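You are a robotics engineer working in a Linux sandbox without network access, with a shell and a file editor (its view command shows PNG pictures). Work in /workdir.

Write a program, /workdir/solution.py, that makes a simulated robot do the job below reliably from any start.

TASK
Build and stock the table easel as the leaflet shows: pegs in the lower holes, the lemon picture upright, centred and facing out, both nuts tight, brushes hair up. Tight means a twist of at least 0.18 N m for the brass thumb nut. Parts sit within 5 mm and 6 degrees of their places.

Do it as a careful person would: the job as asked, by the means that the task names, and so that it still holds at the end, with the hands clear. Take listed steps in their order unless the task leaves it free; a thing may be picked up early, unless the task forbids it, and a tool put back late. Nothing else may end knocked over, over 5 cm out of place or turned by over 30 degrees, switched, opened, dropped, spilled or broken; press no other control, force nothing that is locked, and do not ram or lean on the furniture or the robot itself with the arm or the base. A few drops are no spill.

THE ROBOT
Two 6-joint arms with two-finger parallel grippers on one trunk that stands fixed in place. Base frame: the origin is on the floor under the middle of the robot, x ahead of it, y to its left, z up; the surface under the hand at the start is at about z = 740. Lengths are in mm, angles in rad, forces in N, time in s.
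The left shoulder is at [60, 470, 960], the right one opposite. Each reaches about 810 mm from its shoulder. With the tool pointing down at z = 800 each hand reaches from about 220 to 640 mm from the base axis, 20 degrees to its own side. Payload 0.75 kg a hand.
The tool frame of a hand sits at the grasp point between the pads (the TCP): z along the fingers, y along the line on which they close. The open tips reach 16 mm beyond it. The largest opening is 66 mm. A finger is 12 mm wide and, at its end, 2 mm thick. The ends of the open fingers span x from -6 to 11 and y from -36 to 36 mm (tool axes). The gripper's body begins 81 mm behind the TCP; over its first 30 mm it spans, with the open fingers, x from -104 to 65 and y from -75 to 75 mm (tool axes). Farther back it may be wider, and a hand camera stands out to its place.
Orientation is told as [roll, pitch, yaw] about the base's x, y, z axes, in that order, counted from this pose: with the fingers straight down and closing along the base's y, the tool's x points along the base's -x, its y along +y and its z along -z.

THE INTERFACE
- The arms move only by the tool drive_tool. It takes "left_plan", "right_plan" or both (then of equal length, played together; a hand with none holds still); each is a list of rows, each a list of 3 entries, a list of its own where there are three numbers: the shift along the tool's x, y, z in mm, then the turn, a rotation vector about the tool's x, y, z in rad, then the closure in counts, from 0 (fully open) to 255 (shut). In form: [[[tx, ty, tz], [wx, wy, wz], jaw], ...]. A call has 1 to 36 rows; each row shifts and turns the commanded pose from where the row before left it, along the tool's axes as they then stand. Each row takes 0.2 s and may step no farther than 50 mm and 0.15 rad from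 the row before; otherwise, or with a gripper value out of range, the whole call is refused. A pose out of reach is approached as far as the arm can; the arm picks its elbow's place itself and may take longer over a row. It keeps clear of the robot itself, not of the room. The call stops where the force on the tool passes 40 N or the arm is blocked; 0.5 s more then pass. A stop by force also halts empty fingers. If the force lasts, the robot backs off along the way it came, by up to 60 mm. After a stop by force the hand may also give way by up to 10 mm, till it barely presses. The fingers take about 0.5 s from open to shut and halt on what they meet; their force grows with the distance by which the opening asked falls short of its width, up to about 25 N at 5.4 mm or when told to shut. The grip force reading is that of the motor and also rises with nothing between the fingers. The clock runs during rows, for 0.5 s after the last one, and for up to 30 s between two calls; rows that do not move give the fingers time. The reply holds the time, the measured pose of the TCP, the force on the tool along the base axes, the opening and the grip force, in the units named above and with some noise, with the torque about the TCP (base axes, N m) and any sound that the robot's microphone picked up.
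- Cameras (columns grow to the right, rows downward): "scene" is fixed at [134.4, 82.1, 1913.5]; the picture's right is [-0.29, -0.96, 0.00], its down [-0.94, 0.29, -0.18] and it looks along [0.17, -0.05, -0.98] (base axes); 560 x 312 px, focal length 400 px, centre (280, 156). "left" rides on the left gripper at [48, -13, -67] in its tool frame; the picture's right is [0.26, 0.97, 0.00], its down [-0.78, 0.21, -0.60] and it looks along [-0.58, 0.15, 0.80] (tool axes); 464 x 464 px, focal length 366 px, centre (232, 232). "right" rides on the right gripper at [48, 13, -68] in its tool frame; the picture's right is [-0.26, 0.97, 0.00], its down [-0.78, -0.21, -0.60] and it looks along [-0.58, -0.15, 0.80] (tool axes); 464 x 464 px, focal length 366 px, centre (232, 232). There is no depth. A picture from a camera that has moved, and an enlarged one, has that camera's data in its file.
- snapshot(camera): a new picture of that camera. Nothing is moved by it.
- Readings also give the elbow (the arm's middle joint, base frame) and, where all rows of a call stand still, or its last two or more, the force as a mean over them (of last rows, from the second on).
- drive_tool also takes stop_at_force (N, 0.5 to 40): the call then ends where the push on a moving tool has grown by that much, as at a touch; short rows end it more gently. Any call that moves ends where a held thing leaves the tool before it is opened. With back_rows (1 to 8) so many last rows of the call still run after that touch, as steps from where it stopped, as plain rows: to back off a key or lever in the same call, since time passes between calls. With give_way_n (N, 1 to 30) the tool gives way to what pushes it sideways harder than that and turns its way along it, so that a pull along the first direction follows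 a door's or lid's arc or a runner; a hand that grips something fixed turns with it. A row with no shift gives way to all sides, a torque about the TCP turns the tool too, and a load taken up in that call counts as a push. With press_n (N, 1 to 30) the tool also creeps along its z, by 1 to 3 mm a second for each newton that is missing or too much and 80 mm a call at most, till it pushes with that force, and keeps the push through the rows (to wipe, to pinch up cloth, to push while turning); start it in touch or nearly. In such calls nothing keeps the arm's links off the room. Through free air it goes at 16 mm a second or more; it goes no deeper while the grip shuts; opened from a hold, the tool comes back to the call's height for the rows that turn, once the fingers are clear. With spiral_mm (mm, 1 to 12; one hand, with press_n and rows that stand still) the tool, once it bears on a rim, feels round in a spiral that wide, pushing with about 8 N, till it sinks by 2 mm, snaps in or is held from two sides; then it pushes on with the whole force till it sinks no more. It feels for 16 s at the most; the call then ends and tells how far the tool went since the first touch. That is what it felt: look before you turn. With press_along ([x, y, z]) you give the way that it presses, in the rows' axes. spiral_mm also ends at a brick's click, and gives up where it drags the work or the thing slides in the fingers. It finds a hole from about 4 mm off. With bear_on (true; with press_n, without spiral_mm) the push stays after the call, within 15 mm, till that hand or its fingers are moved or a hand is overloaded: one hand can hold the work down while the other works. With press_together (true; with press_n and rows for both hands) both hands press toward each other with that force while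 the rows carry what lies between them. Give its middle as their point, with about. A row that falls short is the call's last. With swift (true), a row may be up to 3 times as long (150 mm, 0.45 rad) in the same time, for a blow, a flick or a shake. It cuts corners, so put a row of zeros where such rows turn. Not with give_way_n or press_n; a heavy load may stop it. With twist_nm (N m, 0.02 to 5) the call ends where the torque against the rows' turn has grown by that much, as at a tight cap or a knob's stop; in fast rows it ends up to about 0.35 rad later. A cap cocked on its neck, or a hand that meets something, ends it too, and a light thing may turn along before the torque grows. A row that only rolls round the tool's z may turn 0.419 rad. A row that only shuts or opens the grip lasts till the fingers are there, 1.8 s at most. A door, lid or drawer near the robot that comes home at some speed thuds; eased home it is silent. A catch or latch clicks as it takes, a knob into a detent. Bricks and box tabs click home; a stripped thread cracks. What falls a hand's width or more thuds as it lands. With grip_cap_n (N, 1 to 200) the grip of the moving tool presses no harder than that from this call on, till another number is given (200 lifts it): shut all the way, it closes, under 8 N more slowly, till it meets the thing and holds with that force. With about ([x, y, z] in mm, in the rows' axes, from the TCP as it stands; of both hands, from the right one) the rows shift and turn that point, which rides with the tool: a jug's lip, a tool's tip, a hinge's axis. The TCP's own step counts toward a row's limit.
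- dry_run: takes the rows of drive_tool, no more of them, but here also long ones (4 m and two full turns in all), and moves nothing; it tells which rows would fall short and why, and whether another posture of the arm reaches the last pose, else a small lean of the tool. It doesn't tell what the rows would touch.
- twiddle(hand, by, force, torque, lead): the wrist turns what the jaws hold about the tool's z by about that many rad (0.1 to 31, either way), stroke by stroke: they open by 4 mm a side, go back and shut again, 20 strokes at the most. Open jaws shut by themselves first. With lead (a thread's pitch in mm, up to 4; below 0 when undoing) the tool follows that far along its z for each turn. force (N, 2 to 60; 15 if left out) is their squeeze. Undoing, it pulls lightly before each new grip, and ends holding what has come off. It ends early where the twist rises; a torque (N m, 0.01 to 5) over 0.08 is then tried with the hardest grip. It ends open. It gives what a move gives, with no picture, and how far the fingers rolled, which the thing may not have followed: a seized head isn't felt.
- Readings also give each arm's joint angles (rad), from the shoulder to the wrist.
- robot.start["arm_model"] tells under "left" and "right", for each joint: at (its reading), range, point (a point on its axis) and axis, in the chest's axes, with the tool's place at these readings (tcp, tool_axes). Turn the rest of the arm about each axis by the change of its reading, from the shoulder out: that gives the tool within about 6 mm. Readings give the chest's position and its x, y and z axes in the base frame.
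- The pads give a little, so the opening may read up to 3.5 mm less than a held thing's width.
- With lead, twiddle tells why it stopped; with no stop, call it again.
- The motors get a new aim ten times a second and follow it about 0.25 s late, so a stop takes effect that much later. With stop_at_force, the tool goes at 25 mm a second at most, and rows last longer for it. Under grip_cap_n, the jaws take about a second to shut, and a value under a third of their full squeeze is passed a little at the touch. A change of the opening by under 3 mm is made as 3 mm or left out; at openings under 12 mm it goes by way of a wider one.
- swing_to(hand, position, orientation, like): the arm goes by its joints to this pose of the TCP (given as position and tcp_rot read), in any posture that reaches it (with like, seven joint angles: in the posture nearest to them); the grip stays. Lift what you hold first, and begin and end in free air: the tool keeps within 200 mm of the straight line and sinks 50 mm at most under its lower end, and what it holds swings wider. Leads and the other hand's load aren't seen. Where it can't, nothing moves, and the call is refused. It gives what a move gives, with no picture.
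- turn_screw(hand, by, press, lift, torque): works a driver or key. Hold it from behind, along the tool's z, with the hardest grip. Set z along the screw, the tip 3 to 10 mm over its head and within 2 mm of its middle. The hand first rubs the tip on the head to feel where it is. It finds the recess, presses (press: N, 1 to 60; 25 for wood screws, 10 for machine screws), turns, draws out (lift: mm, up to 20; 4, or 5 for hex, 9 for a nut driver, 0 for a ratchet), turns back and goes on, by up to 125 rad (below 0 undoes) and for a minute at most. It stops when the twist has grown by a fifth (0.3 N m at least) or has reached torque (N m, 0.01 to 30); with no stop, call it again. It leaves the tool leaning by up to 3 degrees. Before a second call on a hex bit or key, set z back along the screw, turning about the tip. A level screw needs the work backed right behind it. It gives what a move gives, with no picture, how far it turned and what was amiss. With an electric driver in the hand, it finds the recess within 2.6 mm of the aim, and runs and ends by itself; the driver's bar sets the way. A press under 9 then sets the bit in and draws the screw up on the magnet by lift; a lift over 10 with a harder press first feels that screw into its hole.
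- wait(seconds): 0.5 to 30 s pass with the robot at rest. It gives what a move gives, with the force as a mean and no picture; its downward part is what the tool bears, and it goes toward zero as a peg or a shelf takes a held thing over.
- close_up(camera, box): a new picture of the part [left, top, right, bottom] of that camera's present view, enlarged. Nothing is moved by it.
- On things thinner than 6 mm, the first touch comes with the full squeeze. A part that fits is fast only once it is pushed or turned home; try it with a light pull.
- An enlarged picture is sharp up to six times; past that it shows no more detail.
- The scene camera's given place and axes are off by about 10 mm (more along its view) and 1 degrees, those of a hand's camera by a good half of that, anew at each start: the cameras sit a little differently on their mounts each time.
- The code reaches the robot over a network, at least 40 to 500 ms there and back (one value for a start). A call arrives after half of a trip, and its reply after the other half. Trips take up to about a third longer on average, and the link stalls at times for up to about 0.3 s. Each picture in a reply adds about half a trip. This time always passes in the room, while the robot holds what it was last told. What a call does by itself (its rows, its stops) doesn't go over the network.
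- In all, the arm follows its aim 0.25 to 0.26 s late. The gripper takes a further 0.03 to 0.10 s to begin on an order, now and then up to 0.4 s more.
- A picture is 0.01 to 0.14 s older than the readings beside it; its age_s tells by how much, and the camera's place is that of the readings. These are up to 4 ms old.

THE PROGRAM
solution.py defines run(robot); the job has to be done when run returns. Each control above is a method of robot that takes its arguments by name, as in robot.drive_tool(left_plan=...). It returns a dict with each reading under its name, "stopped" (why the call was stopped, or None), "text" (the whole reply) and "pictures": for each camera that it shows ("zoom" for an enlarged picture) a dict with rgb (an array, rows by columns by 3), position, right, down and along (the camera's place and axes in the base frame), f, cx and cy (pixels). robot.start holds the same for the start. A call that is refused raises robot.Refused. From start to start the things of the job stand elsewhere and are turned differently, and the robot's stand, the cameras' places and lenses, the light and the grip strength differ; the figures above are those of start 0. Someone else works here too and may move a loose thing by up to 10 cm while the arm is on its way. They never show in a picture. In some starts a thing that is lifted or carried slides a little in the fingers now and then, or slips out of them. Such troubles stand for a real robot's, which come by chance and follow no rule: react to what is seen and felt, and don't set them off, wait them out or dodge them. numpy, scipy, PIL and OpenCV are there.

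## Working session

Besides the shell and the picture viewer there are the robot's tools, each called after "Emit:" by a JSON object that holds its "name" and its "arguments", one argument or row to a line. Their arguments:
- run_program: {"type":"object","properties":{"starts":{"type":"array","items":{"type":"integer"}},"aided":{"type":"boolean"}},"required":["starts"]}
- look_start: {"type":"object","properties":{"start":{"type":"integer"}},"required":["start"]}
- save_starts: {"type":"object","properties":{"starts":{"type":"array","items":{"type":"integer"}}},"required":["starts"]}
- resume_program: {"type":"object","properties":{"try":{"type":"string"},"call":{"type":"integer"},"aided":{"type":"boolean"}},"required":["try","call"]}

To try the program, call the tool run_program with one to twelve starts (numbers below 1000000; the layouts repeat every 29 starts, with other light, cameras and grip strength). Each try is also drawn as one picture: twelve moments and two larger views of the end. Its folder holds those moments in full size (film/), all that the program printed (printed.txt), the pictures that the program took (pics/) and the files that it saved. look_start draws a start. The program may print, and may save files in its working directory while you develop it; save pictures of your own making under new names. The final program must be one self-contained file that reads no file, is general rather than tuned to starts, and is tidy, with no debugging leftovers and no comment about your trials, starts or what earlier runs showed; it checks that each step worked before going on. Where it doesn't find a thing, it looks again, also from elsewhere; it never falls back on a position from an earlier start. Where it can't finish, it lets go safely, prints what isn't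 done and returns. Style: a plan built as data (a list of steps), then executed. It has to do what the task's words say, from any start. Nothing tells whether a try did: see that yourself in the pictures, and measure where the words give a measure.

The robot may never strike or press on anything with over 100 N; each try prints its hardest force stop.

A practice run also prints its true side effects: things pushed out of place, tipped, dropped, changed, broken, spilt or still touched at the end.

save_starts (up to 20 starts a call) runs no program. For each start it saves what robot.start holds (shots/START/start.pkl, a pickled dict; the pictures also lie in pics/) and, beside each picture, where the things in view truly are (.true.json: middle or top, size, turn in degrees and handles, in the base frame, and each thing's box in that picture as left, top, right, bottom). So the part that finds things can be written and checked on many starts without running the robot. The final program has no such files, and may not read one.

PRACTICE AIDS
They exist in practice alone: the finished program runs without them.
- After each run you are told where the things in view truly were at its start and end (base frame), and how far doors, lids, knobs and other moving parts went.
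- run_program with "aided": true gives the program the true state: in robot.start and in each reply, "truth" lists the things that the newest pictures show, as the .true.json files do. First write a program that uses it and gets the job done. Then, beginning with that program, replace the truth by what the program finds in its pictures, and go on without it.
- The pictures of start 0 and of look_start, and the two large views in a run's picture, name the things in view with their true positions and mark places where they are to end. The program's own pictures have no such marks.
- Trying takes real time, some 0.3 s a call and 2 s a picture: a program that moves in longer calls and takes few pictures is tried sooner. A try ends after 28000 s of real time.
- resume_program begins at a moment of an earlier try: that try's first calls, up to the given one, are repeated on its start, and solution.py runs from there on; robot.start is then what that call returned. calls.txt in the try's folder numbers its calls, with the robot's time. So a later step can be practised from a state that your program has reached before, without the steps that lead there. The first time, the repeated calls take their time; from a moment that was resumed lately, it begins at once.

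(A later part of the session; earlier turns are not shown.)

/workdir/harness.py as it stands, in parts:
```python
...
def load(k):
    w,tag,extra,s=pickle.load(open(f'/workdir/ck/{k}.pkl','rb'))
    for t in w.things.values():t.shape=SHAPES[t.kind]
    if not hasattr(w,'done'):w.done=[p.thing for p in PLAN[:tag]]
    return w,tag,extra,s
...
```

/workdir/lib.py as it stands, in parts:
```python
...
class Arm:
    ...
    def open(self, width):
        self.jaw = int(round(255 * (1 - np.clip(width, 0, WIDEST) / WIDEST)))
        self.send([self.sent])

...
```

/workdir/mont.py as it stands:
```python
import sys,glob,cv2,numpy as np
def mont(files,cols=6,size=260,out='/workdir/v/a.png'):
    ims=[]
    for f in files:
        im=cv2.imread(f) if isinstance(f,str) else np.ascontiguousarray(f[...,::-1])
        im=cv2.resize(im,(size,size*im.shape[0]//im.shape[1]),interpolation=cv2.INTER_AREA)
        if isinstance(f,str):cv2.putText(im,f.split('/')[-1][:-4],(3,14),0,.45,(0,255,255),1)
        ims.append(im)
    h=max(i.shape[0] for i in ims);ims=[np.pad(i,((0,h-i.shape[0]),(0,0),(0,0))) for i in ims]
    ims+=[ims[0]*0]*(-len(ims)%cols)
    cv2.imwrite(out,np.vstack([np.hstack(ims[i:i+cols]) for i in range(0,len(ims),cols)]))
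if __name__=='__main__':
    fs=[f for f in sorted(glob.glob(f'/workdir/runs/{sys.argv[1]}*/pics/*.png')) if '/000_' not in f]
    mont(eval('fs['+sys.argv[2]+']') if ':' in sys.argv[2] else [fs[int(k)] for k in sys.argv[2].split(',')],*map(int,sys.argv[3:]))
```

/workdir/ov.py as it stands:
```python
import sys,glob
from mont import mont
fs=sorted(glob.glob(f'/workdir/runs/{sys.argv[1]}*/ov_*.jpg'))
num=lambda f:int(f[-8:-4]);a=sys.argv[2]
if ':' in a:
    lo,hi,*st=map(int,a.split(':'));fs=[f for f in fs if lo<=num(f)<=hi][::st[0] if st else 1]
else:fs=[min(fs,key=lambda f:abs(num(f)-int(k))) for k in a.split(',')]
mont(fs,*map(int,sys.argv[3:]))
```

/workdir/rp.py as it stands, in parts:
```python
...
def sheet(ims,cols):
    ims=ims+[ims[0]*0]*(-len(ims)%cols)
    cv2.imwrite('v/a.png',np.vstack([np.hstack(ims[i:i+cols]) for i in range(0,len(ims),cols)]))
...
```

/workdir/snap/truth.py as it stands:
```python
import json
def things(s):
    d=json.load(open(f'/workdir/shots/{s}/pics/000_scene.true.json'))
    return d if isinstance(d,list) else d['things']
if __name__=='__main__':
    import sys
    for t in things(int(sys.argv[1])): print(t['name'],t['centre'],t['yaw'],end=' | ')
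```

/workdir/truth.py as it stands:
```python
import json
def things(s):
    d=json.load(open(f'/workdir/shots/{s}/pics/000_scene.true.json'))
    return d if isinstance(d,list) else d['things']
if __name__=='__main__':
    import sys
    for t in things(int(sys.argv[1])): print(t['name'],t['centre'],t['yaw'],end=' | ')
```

```bash
cd /workdir; grep -v "  found" runs/034_start4/log.txt | cut -c1-170 | sed -n '/^c1117/,$p' | head -40; python3 ov.py 034 737,1028,1034,1057,1058,1059,1061,1062 4 400; cat v/mock_all.txt | tail -n +24 | cut -c1-420 | grep "^[0-9]"
```

```text
c1117 p74 near True 0.63 (0.72 1.05 -1.17 -0.02 -0.01 0.01)
c1118 p74 at (0.66 -0.77 -0.15 0.00 0.01 -0.00)
c1119 p74 shut 30.20 31.50 (-0.15 0.11 0.04 -0.00 0.00 -0.00)
c1121 p75 held True 0.93 30.20 (-1.02 -0.45 1.12 0.37 2.02 -0.45)
c1122 p75 CHECKPOINT 13 t=2646.7 2646.7_-0.88_0.51 rows 4263 wall 1630 cpu 26
c1126 p76 views 30 (0.32 0.35 0.37 0.37)
c1131 p79 watch lift 39.7 miss 2.57 (-2.43 -0.83 -0.00 -1.74 -0.32 0.13) [[0.29 0.84] [0.96 0.91] [0.48 0.89]]
c1134 p79   align 3 22.26 0.43
c1136 p81 watch lift 20.5 miss 0.79 (-0.44 0.66 0.00 1.00 0.14 -1.48) [[0.58 0.81] [0.37 0.83]]
c1138 p81   align 2 21.44 0.69
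c1139 p81 push 13.50 18.41 (-3.23 7.26 0.27 4.30 -2.22 -2.52)
c1142 p81   align 3 22.48 0.66
c1144 p83 watch lift 22.1 miss 1.42 (-1.33 -0.50 -0.00 -0.70 3.39 -0.34) [[0.35 0.80] [0.66 0.86]]
c1144 p83 views 30 (0.29 0.32 0.33 0.34)
c1148 p86 watch lift 18.8 miss 0.70 (-0.21 0.67 -0.00 1.49 0.32 -0.75) [[0.73 0.77] [0.59 0.79] [0.25 0.84]]
c1149 p86   align 1 21.15 0.54
c1150 p86 push 13.50 15.59 (-0.76 2.37 1.71 3.88 1.62 -8.55)
c1152 p88 watch lift 17.4 miss 3.39 (1.46 3.08 -0.00 1.22 0.54 -0.20) [[0.55 0.79] [0.93 0.87]]
c1153 p88   align 1 20.46 0.13
c1153 p88 views 30 (0.65 0.69 0.71 0.72)
c1157 p91 watch lift 22.7 miss 1.87 (-1.65 -0.88 0.00 -0.53 1.82 -0.59) [[0.52 0.73] [0.72 1.00] [0.84 0.86]]
c1158 p91   align 1 21.89 0.69
c1159 p91 push 13.50 18.29 (3.27 4.69 3.32 6.02 -4.50 -2.95)
c1162 p91   align 3 20.77 0.61
c1164 p93 watch lift 20.1 miss 0.91 (0.07 -0.91 0.00 -0.33 0.21 0.09) [[0.82 0.96] [0.44 0.92]]
c1168 p93   align 4 21.59 1.02
c1169 p93 push 13.50 13.38 (1.74 -0.14 1.34 -4.19 0.85 5.26)
c1171 p95 watch lift 13.3 miss 0.51 (0.31 0.47 0.00 0.15 -0.90 0.32) [[1.00 1.00] [0.98 0.87]]
c1172 p95 push -0.65 0.86 (-0.75 3.51 -5.28 12.16 -1.27 -12.27)
c1175 p98 watch lift 0.4 miss 0.55 (-0.42 0.53 -0.00 0.06 0.68 0.19) [[1.00 0.71] [0.59 1.00] [0.95 0.79]]
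c1180 p101 watch lift 0.4 miss 0.56 (-0.93 0.12 -0.00 0.24 1.56 0.28) [[0.95 0.75] [0.55 1.00] [0.64 0.75]]
c1180 p101 astray green pot [0.57 1.61]
c1180 p101 truth [[[471.00 -48.00 780.00] -133.00]] [[[530.00 154.00 898.00] -88.00]] [[[518.00 103.00 767.00] -88.00]]
c1181 p101 CHECKPOINT 14 t=2769.4 2769.4_1.38_1.08 rows 4683 wall 1771 cpu 31
c1181 p101 STEP yellow pot Fitting
c1181 p101 take yellow pot left 2.05 lean 0 open 59.50 pad (-0.00 0.00 32.00) along (0.74 -0.20 -0.64) fitted
c1187 p102   missed yellow pot 0.47 1.00 0.00
c1187 p102 hover False 0.47 (-0.01 0.01 -0.00 0.00 -0.00 0.00)
c1187 p102 TROUBLE the yellow pot is not where it was
c1187 p102 take yellow pot left 2.05 lean 0 open 59.50 pad (0.00 -0.00 32.00) along (0.74 -0.20 -0.64) fitted
14|[514. 150.]|room |upr L1|upr L1|peg R4L1|peg L0|led L10|can R8/0.43^L0|cla L2|rai L2|nut R5>L1|nut L2.0|nut L3|nut L2.4|can |gre R1|yel L1|cup R1|red R1|blu R0|cpu|38|rows|7177|582|361
15|[614.  50.]|?peg 2|room  164s|upr L6|upr L1|peg R5R5R5R5FAIL(the peg 1 could not be put in its place)|peg L0|led L1>L1>L4>L3>FAIL(the ledge could not be put in its place)|can R10^L4|cla R7>L0>L0>L0>L0>L0>FAIL(the clamp could not be put in its place)|rai L1>L1>L1>L1>L1>L1>L1>FAIL(the rail could not be put in its place) 16s|nut R0>R0>R0>R0>R0>R0>R0>FAIL(the nut 1 could not be put in its place) 15s|nut L0.8|nut L5|nu
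16|[514. 200.]|room L0> 48s|upr L1|upr L2|peg L0|peg L2|led L11|can R8/0.35^L0|cla L2|rai L3|nut FAIL(the nut 1 could not be put in its place)|nut L2.0|nut R5>L1|nut L2.0|can |gre L1FAIL(the green pot could not be put in its place)|yel R4|cup L1FAIL(the cup could not be put in its place)|red R4L0|blu R1|cpu|102|rows|4943|444|311
```

View /workdir/v/a.png

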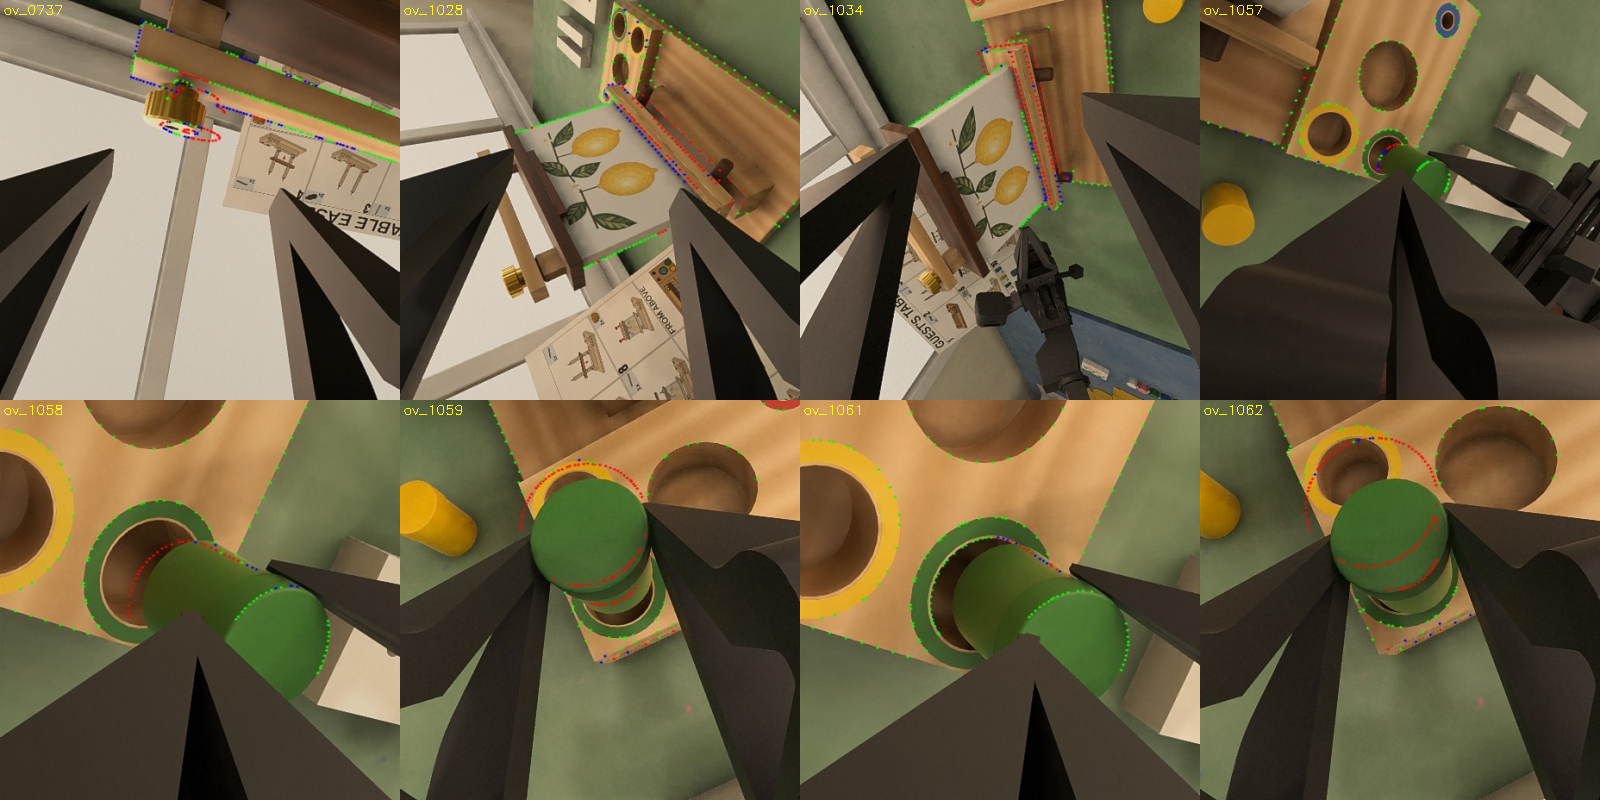

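```bash
cd /workdir; cat > rv.py <<'E'
from rp import *
import re
def recs(run):
    for f in sorted(glob.glob(f'runs/{run}*/rec*.pkl'),key=lambda s:int(re.findall(r'rec(\d+)',s)[0])):yield pickle.load(open(f,'rb'))
if __name__=='__main__':
    # rv.py RUN call:thing ...  raw crops without outline
    ims=[]
    for a in sys.argv[2:]:
        c,x,y,h=map(int,a.split(':'));f=glob.glob(f'runs/{sys.argv[1]}*/ov_{c:04d}.jpg')[0];im=cv2.imread(f)
        ims.append(cv2.resize(im[max(y-h,0):y+h,max(x-h,0):x+h],(440,440),interpolation=cv2.INTER_CUBIC))
    sheet(ims,3)
E
ls runs/034_start4/pics | tail -5; ls runs/034_start4/film | head -20; python3 - <<'E'
import cv2,glob,numpy as np
r='/workdir/runs/034_start4/'
ps=sorted(glob.glob(r+'pics/*.png'));print(len(ps),ps[-3:])
a=[cv2.resize(cv2.imread(p),(600,600),interpolation=cv2.INTER_CUBIC) for p in (ps[-1],r+'ov_1043.jpg',r+'ov_1028.jpg')]
cv2.imwrite('/workdir/v/a.png',np.hstack(a))
E
```

```text
964_left.png
980_left.json
980_left.png
997_left.json
997_left.png
00_1443s.png
01_1520s.png
02_1602s.png
03_1789s.png
04_1888s.png
05_1988s.png
06_2097s.png
07_2210s.png
08_2327s.png
09_2581s.png
10_2720s.png
11_2786s.png
103 ['/workdir/runs/034_start4/pics/964_left.png', '/workdir/runs/034_start4/pics/980_left.png', '/workdir/runs/034_start4/pics/997_left.png']
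```

View /workdir/v/a.png

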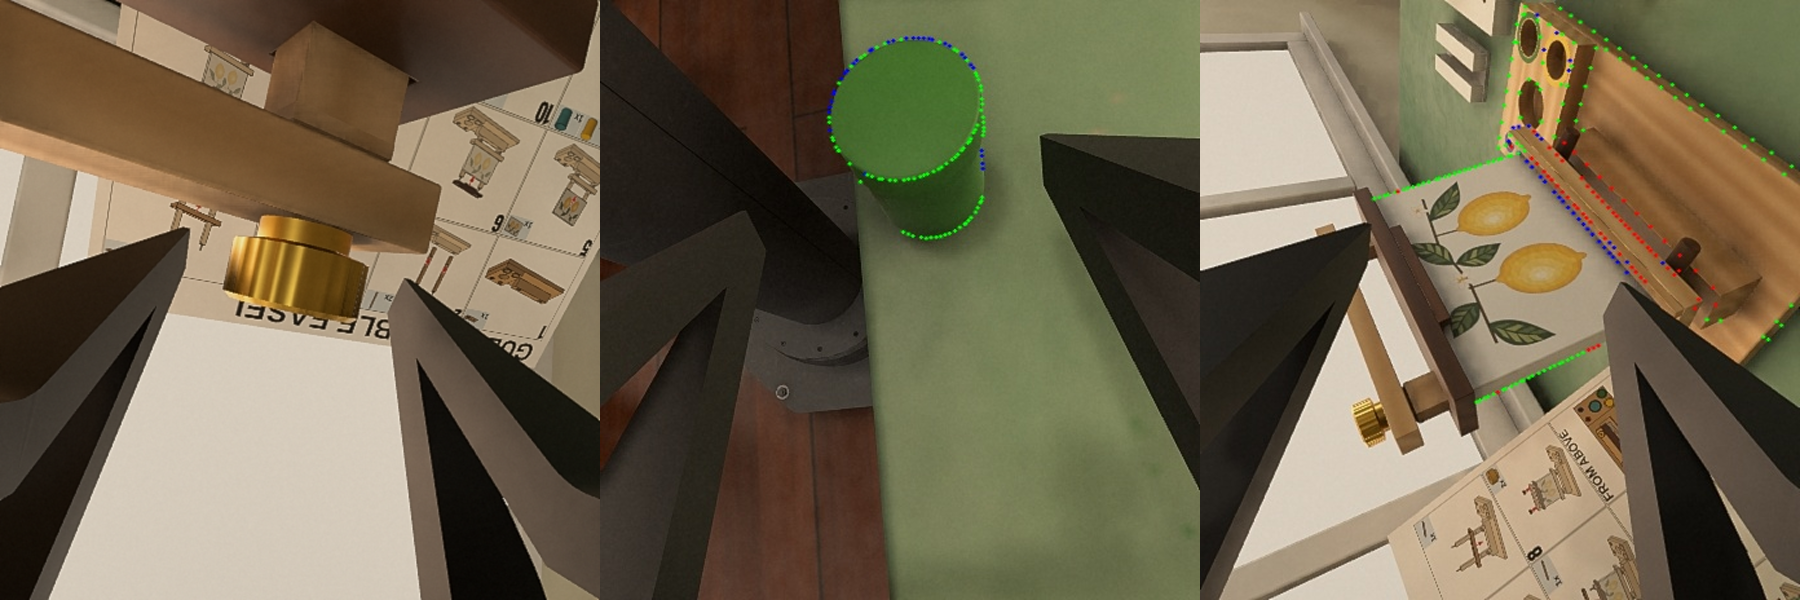

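```bash
cd /workdir; cat gfit2.py | head -70; ls runs/034_start4/pics | sort -n | tail -4; ls runs/034_start4/*.pkl; python3 -c "
from truth import things
for t in things(4):
    if any(k in t['name'] for k in('pot','cup','brush')):print(t)"
```

```text
import sys
from rp import *
import gfit
def collect(run,name,minf=0,every=1):
    w,f,rec=setup(run);f.thing.loosen(.3);D=[]
    for e in rec:
        p=feed(w,e);[w.track(p,w[n]) for n in e['things']]
        if p.focal>minf and name in e['things']:D.append(dict(name=name,T={n:t.T.copy() for n,t in w.things.items() if t.found},C=p.camera.T.copy(),pics=[e['pic']],arms=[(a.side,a.q.copy(),a.width) for a in w.arms]))
    return D[::every]
if __name__=='__main__':
    gfit.D=collect('027','peg 1',600)[:7]
    gfit.solve('peg 1',dict(s=18,r1=6.9,c1=.2,r=7,t=3.9,t0=3.3,c0=.6,c2=1,r2=6))
    gfit.D=collect('027','upright 1',600)[:7]
    gfit.solve('upright 1',dict(c0=1.4,d0=1.6,c1=1.4,d1=1.6,L=235.3,h1=55.1,h2=95.1))
    ims=pickle.load(open('v/g_peg 1.pkl','rb'));sheet([cv2.resize(i[...,::-1],(440,440)) for i in ims[1:7]],3)
1265_left.json
1265_left.png
1267_left.json
1267_left.png
runs/034_start4/rec1023.pkl
runs/034_start4/rec1036.pkl
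runs/034_start4/rec1051.pkl
runs/034_start4/rec1111.pkl
runs/034_start4/rec1122.pkl
runs/034_start4/rec730.pkl
runs/034_start4/rec742.pkl
runs/034_start4/rec750.pkl
runs/034_start4/rec758.pkl
runs/034_start4/rec780.pkl
runs/034_start4/rec794.pkl
runs/034_start4/rec820.pkl
{'name': 'teal water cup', 'centre': [364.0, -309.0, 768.0], 'size': [51.0, 50.0, 56.0], 'yaw': 74.0, 'tilt': 0, 'foot_top_z': [740.0, 796.0], 'box': [385, 219, 403, 236]}
{'name': 'little yellow pot', 'centre': [387.0, 42.0, 760.0], 'size': [32.0, 32.0, 40.0], 'yaw': 170.0, 'tilt': 0, 'foot_top_z': [740.0, 780.0], 'box': [292, 176, 302, 187]}
{'name': 'little green pot', 'centre': [268.0, -161.0, 760.0], 'size': [32.0, 32.0, 40.0], 'yaw': -36.0, 'tilt': 0, 'foot_top_z': [740.0, 780.0], 'box': [335, 232, 346, 243]}
{'name': 'short red brush', 'centre': [488.0, -291.0, 819.0], 'size': [12.0, 12.0, 150.0], 'yaw': -86.0, 'tilt': 0, 'foot_top_z': [744.0, 894.0]}
{'name': 'short blue brush', 'centre': [485.0, -251.0, 819.0], 'size': [12.0, 12.0, 150.0], 'yaw': -86.0, 'tilt': 0, 'foot_top_z': [744.0, 894.0]}
```

```bash
cd /workdir; cat gfit.py; python3 - <<'E'
import cv2,glob,numpy as np
r='/workdir/runs/034_start4/'
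a=[]
for p in ('pics/1265_left.png','ov_1171.jpg','ov_1050.jpg'):
    f=sorted(glob.glob(r+p[:-5]+'*'))[-1] if 'ov' in p else r+p
    a.append(cv2.resize(cv2.imread(r+p if 'pics' in p else sorted(glob.glob(r+'ov_*.jpg'),key=lambda s:abs(int(s[-8:-4])-int(p[3:7])+.6))[0]),(600,600),interpolation=cv2.INTER_CUBIC))
cv2.imwrite('/workdir/v/a.png',np.hstack(a))
E
```

```text
import os;os.environ['NOOV']='1'
import sys,pickle
from harness import *
from mont import mont
D=pickle.load(open('geo18.pkl','rb'))
def base(g):
    radii={'yellow':g.pr,'green':g.pr,'teal':g.cr,'red':g.hr,'blue':g.hr};rings={'yellow':g.po,'green':g.po,'red':g.ro,'blue':g.ro}
    W={'yellow':(g.px,g.yy),'green':(g.px,g.gy),'teal':(g.cx,g.cy),'red':(g.rx,g.ry),'blue':(g.rx,g.by)}
    so=[box((g.sx-g.st,g.sx+g.st),(y-g.sw,y+g.sw),(g.pl,g.bz)) for y in(g.sy1,g.sy2)]
    we=[lathe([(g.pl+1,radii[n]),(g.tz,radii[n])],at) for n,at in W.items()]
    return Shape([Solid(box((-75,75),(-175,175),(g.p0,g.pl)),'wood'),Solid(box((g.bx0,g.bx1),(g.by0,g.by1),(g.pl,g.bz)),'wood',so),Solid(box((g.tx0,g.tx1),(g.ty0,g.ty1),(g.pl,g.tz)),'wood',we)]+[Solid(lathe([(g.tz,r),(g.tz+.1,r)],W[n]),n) for n,r in rings.items()])
def upright(g):
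    wood=np.vstack([box((-g.t,g.t),(-g.w,g.w),(g.c0,g.L-g.c1)),box((-g.t+g.d0,g.t-g.d0),(-g.w+g.d0,g.w-g.d0),(0,)),box((-g.t+g.d1,g.t-g.d1),(-g.w+g.d1,g.w-g.d1),(g.L,))])
    return Shape([Solid(wood,'wood',[lathe([(-g.t,g.hr),(g.t,g.hr)],(z,0))[:,::-1] for z in(g.h1,g.h2)]),Solid(lathe([(g.L,g.sr),(261,g.sr)],count=16),'brass')],2)
sl=lambda g,zs:[box((-g.st,g.st),(y-g.sw,y+g.sw),zs) for y in(-g.sy,g.sy)]
ledge=lambda g:Shape([Solid(box((g.x0,g.x1),(-105,105),(0,g.t)),'wood',sl(g,(0,g.t))),Solid(box((g.x0,g.lx),(-105,105),(g.t,g.lz)),'wood')])
clamp=lambda g:Shape([Solid(box((g.x0,g.x1),(-95,95),(g.z0,g.z1)),'dark',sl(g,(g.z0,g.z1))),Solid(box((g.x0,g.fx),(-g.fy,g.fy),(0,g.z0)),'dark'),Solid(box((g.rx,g.x1),(-g.ry,g.ry),(0,g.z0)),'dark')])
rail=lambda g:Shape([Solid(box((-g.w,g.w),(-92,92),(0,g.t)),'wood',[lathe([(0,g.r),(g.t,g.r)],(0,y)) for y in(-g.sy,g.sy)])],2)
peg=lambda g:turned(('dark',[(g.s,g.r1),(g.s+g.c1,g.r),(46-g.c2,g.r),(46,g.r2)]),('dark',[(0,g.t0),(g.c0,g.t),(g.s,g.t)]))
nut=lambda g:turned(('brass',[(g.z0,g.r),(g.z1,g.r)],[(g.z0,g.h),(g.z1,g.h)]),('brass',[(0,g.c),(g.z0,g.c)],[(0,g.h),(g.z0,g.h)]))
pot=lambda g:turned(('yellow',[(0,g.r0),(g.z,g.r1)]),('yellow',[(g.z,g.r2),(40,g.r2)]))
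cup=lambda g:turned(('teal',[(0,g.r0),(56,g.r1)],[(3,g.r0-2),(56,g.r2)]))
M={'base':(base,dict(p0=4,pl=18,bx0=-8,bx1=28,by0=-50,by1=150,bz=54,sx=10,sy1=120,sy2=-20,sw=11.3,st=7.3,tx0=-74.4,tx1=74.4,ty0=-174.3,ty1=-75.7,tz=38,rx=55,ry=-100,by=-150,hr=5.3,ro=10.9,cx=1,cy=-125,cr=23.6,px=-52,yy=-100,gy=-150,pr=15.7,po=21.2)),
 'upright 1':(upright,dict(t=7,w=11,c0=4,d0=1,c1=4,d1=1,L=235,hr=4.3,h1=55,h2=95,sr=2.9)),
 'ledge':(ledge,dict(x0=-36,x1=16,t=14,lx=-29.3,lz=21,st=8,sw=12,sy=70)),
 'clamp':(clamp,dict(x0=-33,x1=16,z0=8.5,z1=20,fx=-27.5,fy=45,rx=10,ry=45,st=8,sw=12,sy=70)),
 'rail':(rail,dict(w=12,t=14,r=3.75,sy=70)),
 'peg 1':(peg,dict(s=16,r1=6,c1=1,r=6.9,c2=1.2,r2=5.8,t0=3.3,c0=.7,t=3.8)),
 'nut 1':(nut,dict(z0=5,z1=15.8,r=12.7,h=3.3,c=8)),'yellow pot':(pot,dict(r0=14.8,r1=14.8,r2=15.9,z=29)),'cup':(cup,dict(r0=21.7,r1=25.4,r2=23.4))}
class Fake:pass
def others(d,name):
    o=[(SHAPES[THINGS[n]],T) for n,T in d['T'].items() if n!=name]+[(Shape([Solid(box((200,950),(-700,800),(710,740)),'table')]),np.eye(4))]
    for s,q,wd in d['arms']:
        a=Fake();a.side,a.q,a.width=s,q,wd;o+=Arm.placed(a)
    return o
def solve(name,over={},reaches=(14,14,9,6,4,3,3)):
    make,g=M[name];g={**g,**over};names=list(g);x=np.array(list(g.values()),float);x0=x.copy();mk=lambda x:make(type('g',(),dict(zip(names,x))))
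    V=[d for d in D if d['name']==name];Ts=[d['T'][name].copy() for d in V];n=len(x)
    for d in V:d['P']=[Picture(None,*p) for p in d['pics']];d['O']=others(d,name)
    for reach in reaches:
        sh=mk(x);per=[mk(x+.2*e) for e in np.eye(n)];N=n+6*len(V);H=np.zeros((N,N));b=np.zeros(N);ims=[]
        H[:n,:n]+=np.eye(n)/3**2;b[:n]+=(x0-x)/3**2
        for k,d in enumerate(V):
            s=slice(n+6*k,n+6*k+6);pr=1/np.array([3,3,3,.02,.02,.02])**2;H[s,s]+=np.diag(pr);b[s]+=pr*gap(Ts[k],d['T'][name])
            for i,p in enumerate(d['P']):
                L=outline(p,d['C'],sh,Ts[k],d['O'],400)
                if L is None:continue
                r=max(3,int(reach*min(1,L.scale/4)));e,c=find_edges(p,L,r);J=np.zeros((len(e),N));J[:,s]=L.slopes
                for j,q in enumerate(per):
                    L2=outline(p,d['C'],q,Ts[k],[],1000)
                    if L2 is None:continue
                    dd=L2.pixels[None]-L.pixels[:,None];cost=norm(dd)+200*(1-np.abs(L.across@L2.across.T));m=cost.argmin(1)
                    nn=(L.across+L2.across[m]*np.sign(np.sum(L.across*L2.across[m],1))[:,None])/2
                    J[:,j]=np.clip(np.sum(dd[range(len(m)),m]*nn,1)/.2,-2.2*L.scale,2.2*L.scale)*(cost.min(1)<8)
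                wt=L.weight*4*c/(1+(e/max(r/2.5,1.2))**2)**2;H+=J.T@(J*wt[:,None]);b+=J.T@(wt*e)
                if reach==3:
                    im=p.rgb.copy()
                    for px,ee,cc in zip(L.pixels[::2],e[::2],c[::2]):cv2.circle(im,tuple(np.rint(px*8).astype(int)),8,(0,255,0) if cc>.3 and abs(ee)<2*L.grain else (0,0,255) if cc>.3 else (255,0,0),-1,cv2.LINE_AA,3)
                    ims.append(im)
        st=np.linalg.solve(H,b);x+=np.clip(st[:n],-1.5,1.5)
        for k in range(len(V)):Ts[k]=nudge(Ts[k],st[n+6*k:n+6*k+6])
    sd=np.sqrt(np.diag(np.linalg.inv(H)))[:n]
    print(name,len(V),' '.join(f'{a}={v:.2f}±{s:.2f}' for a,v,s in zip(names,x,sd)),flush=True);pickle.dump(ims,open(f'v/g_{name}.pkl','wb'))
if __name__=='__main__':
    for n in sys.argv[1:]:solve(n)
```

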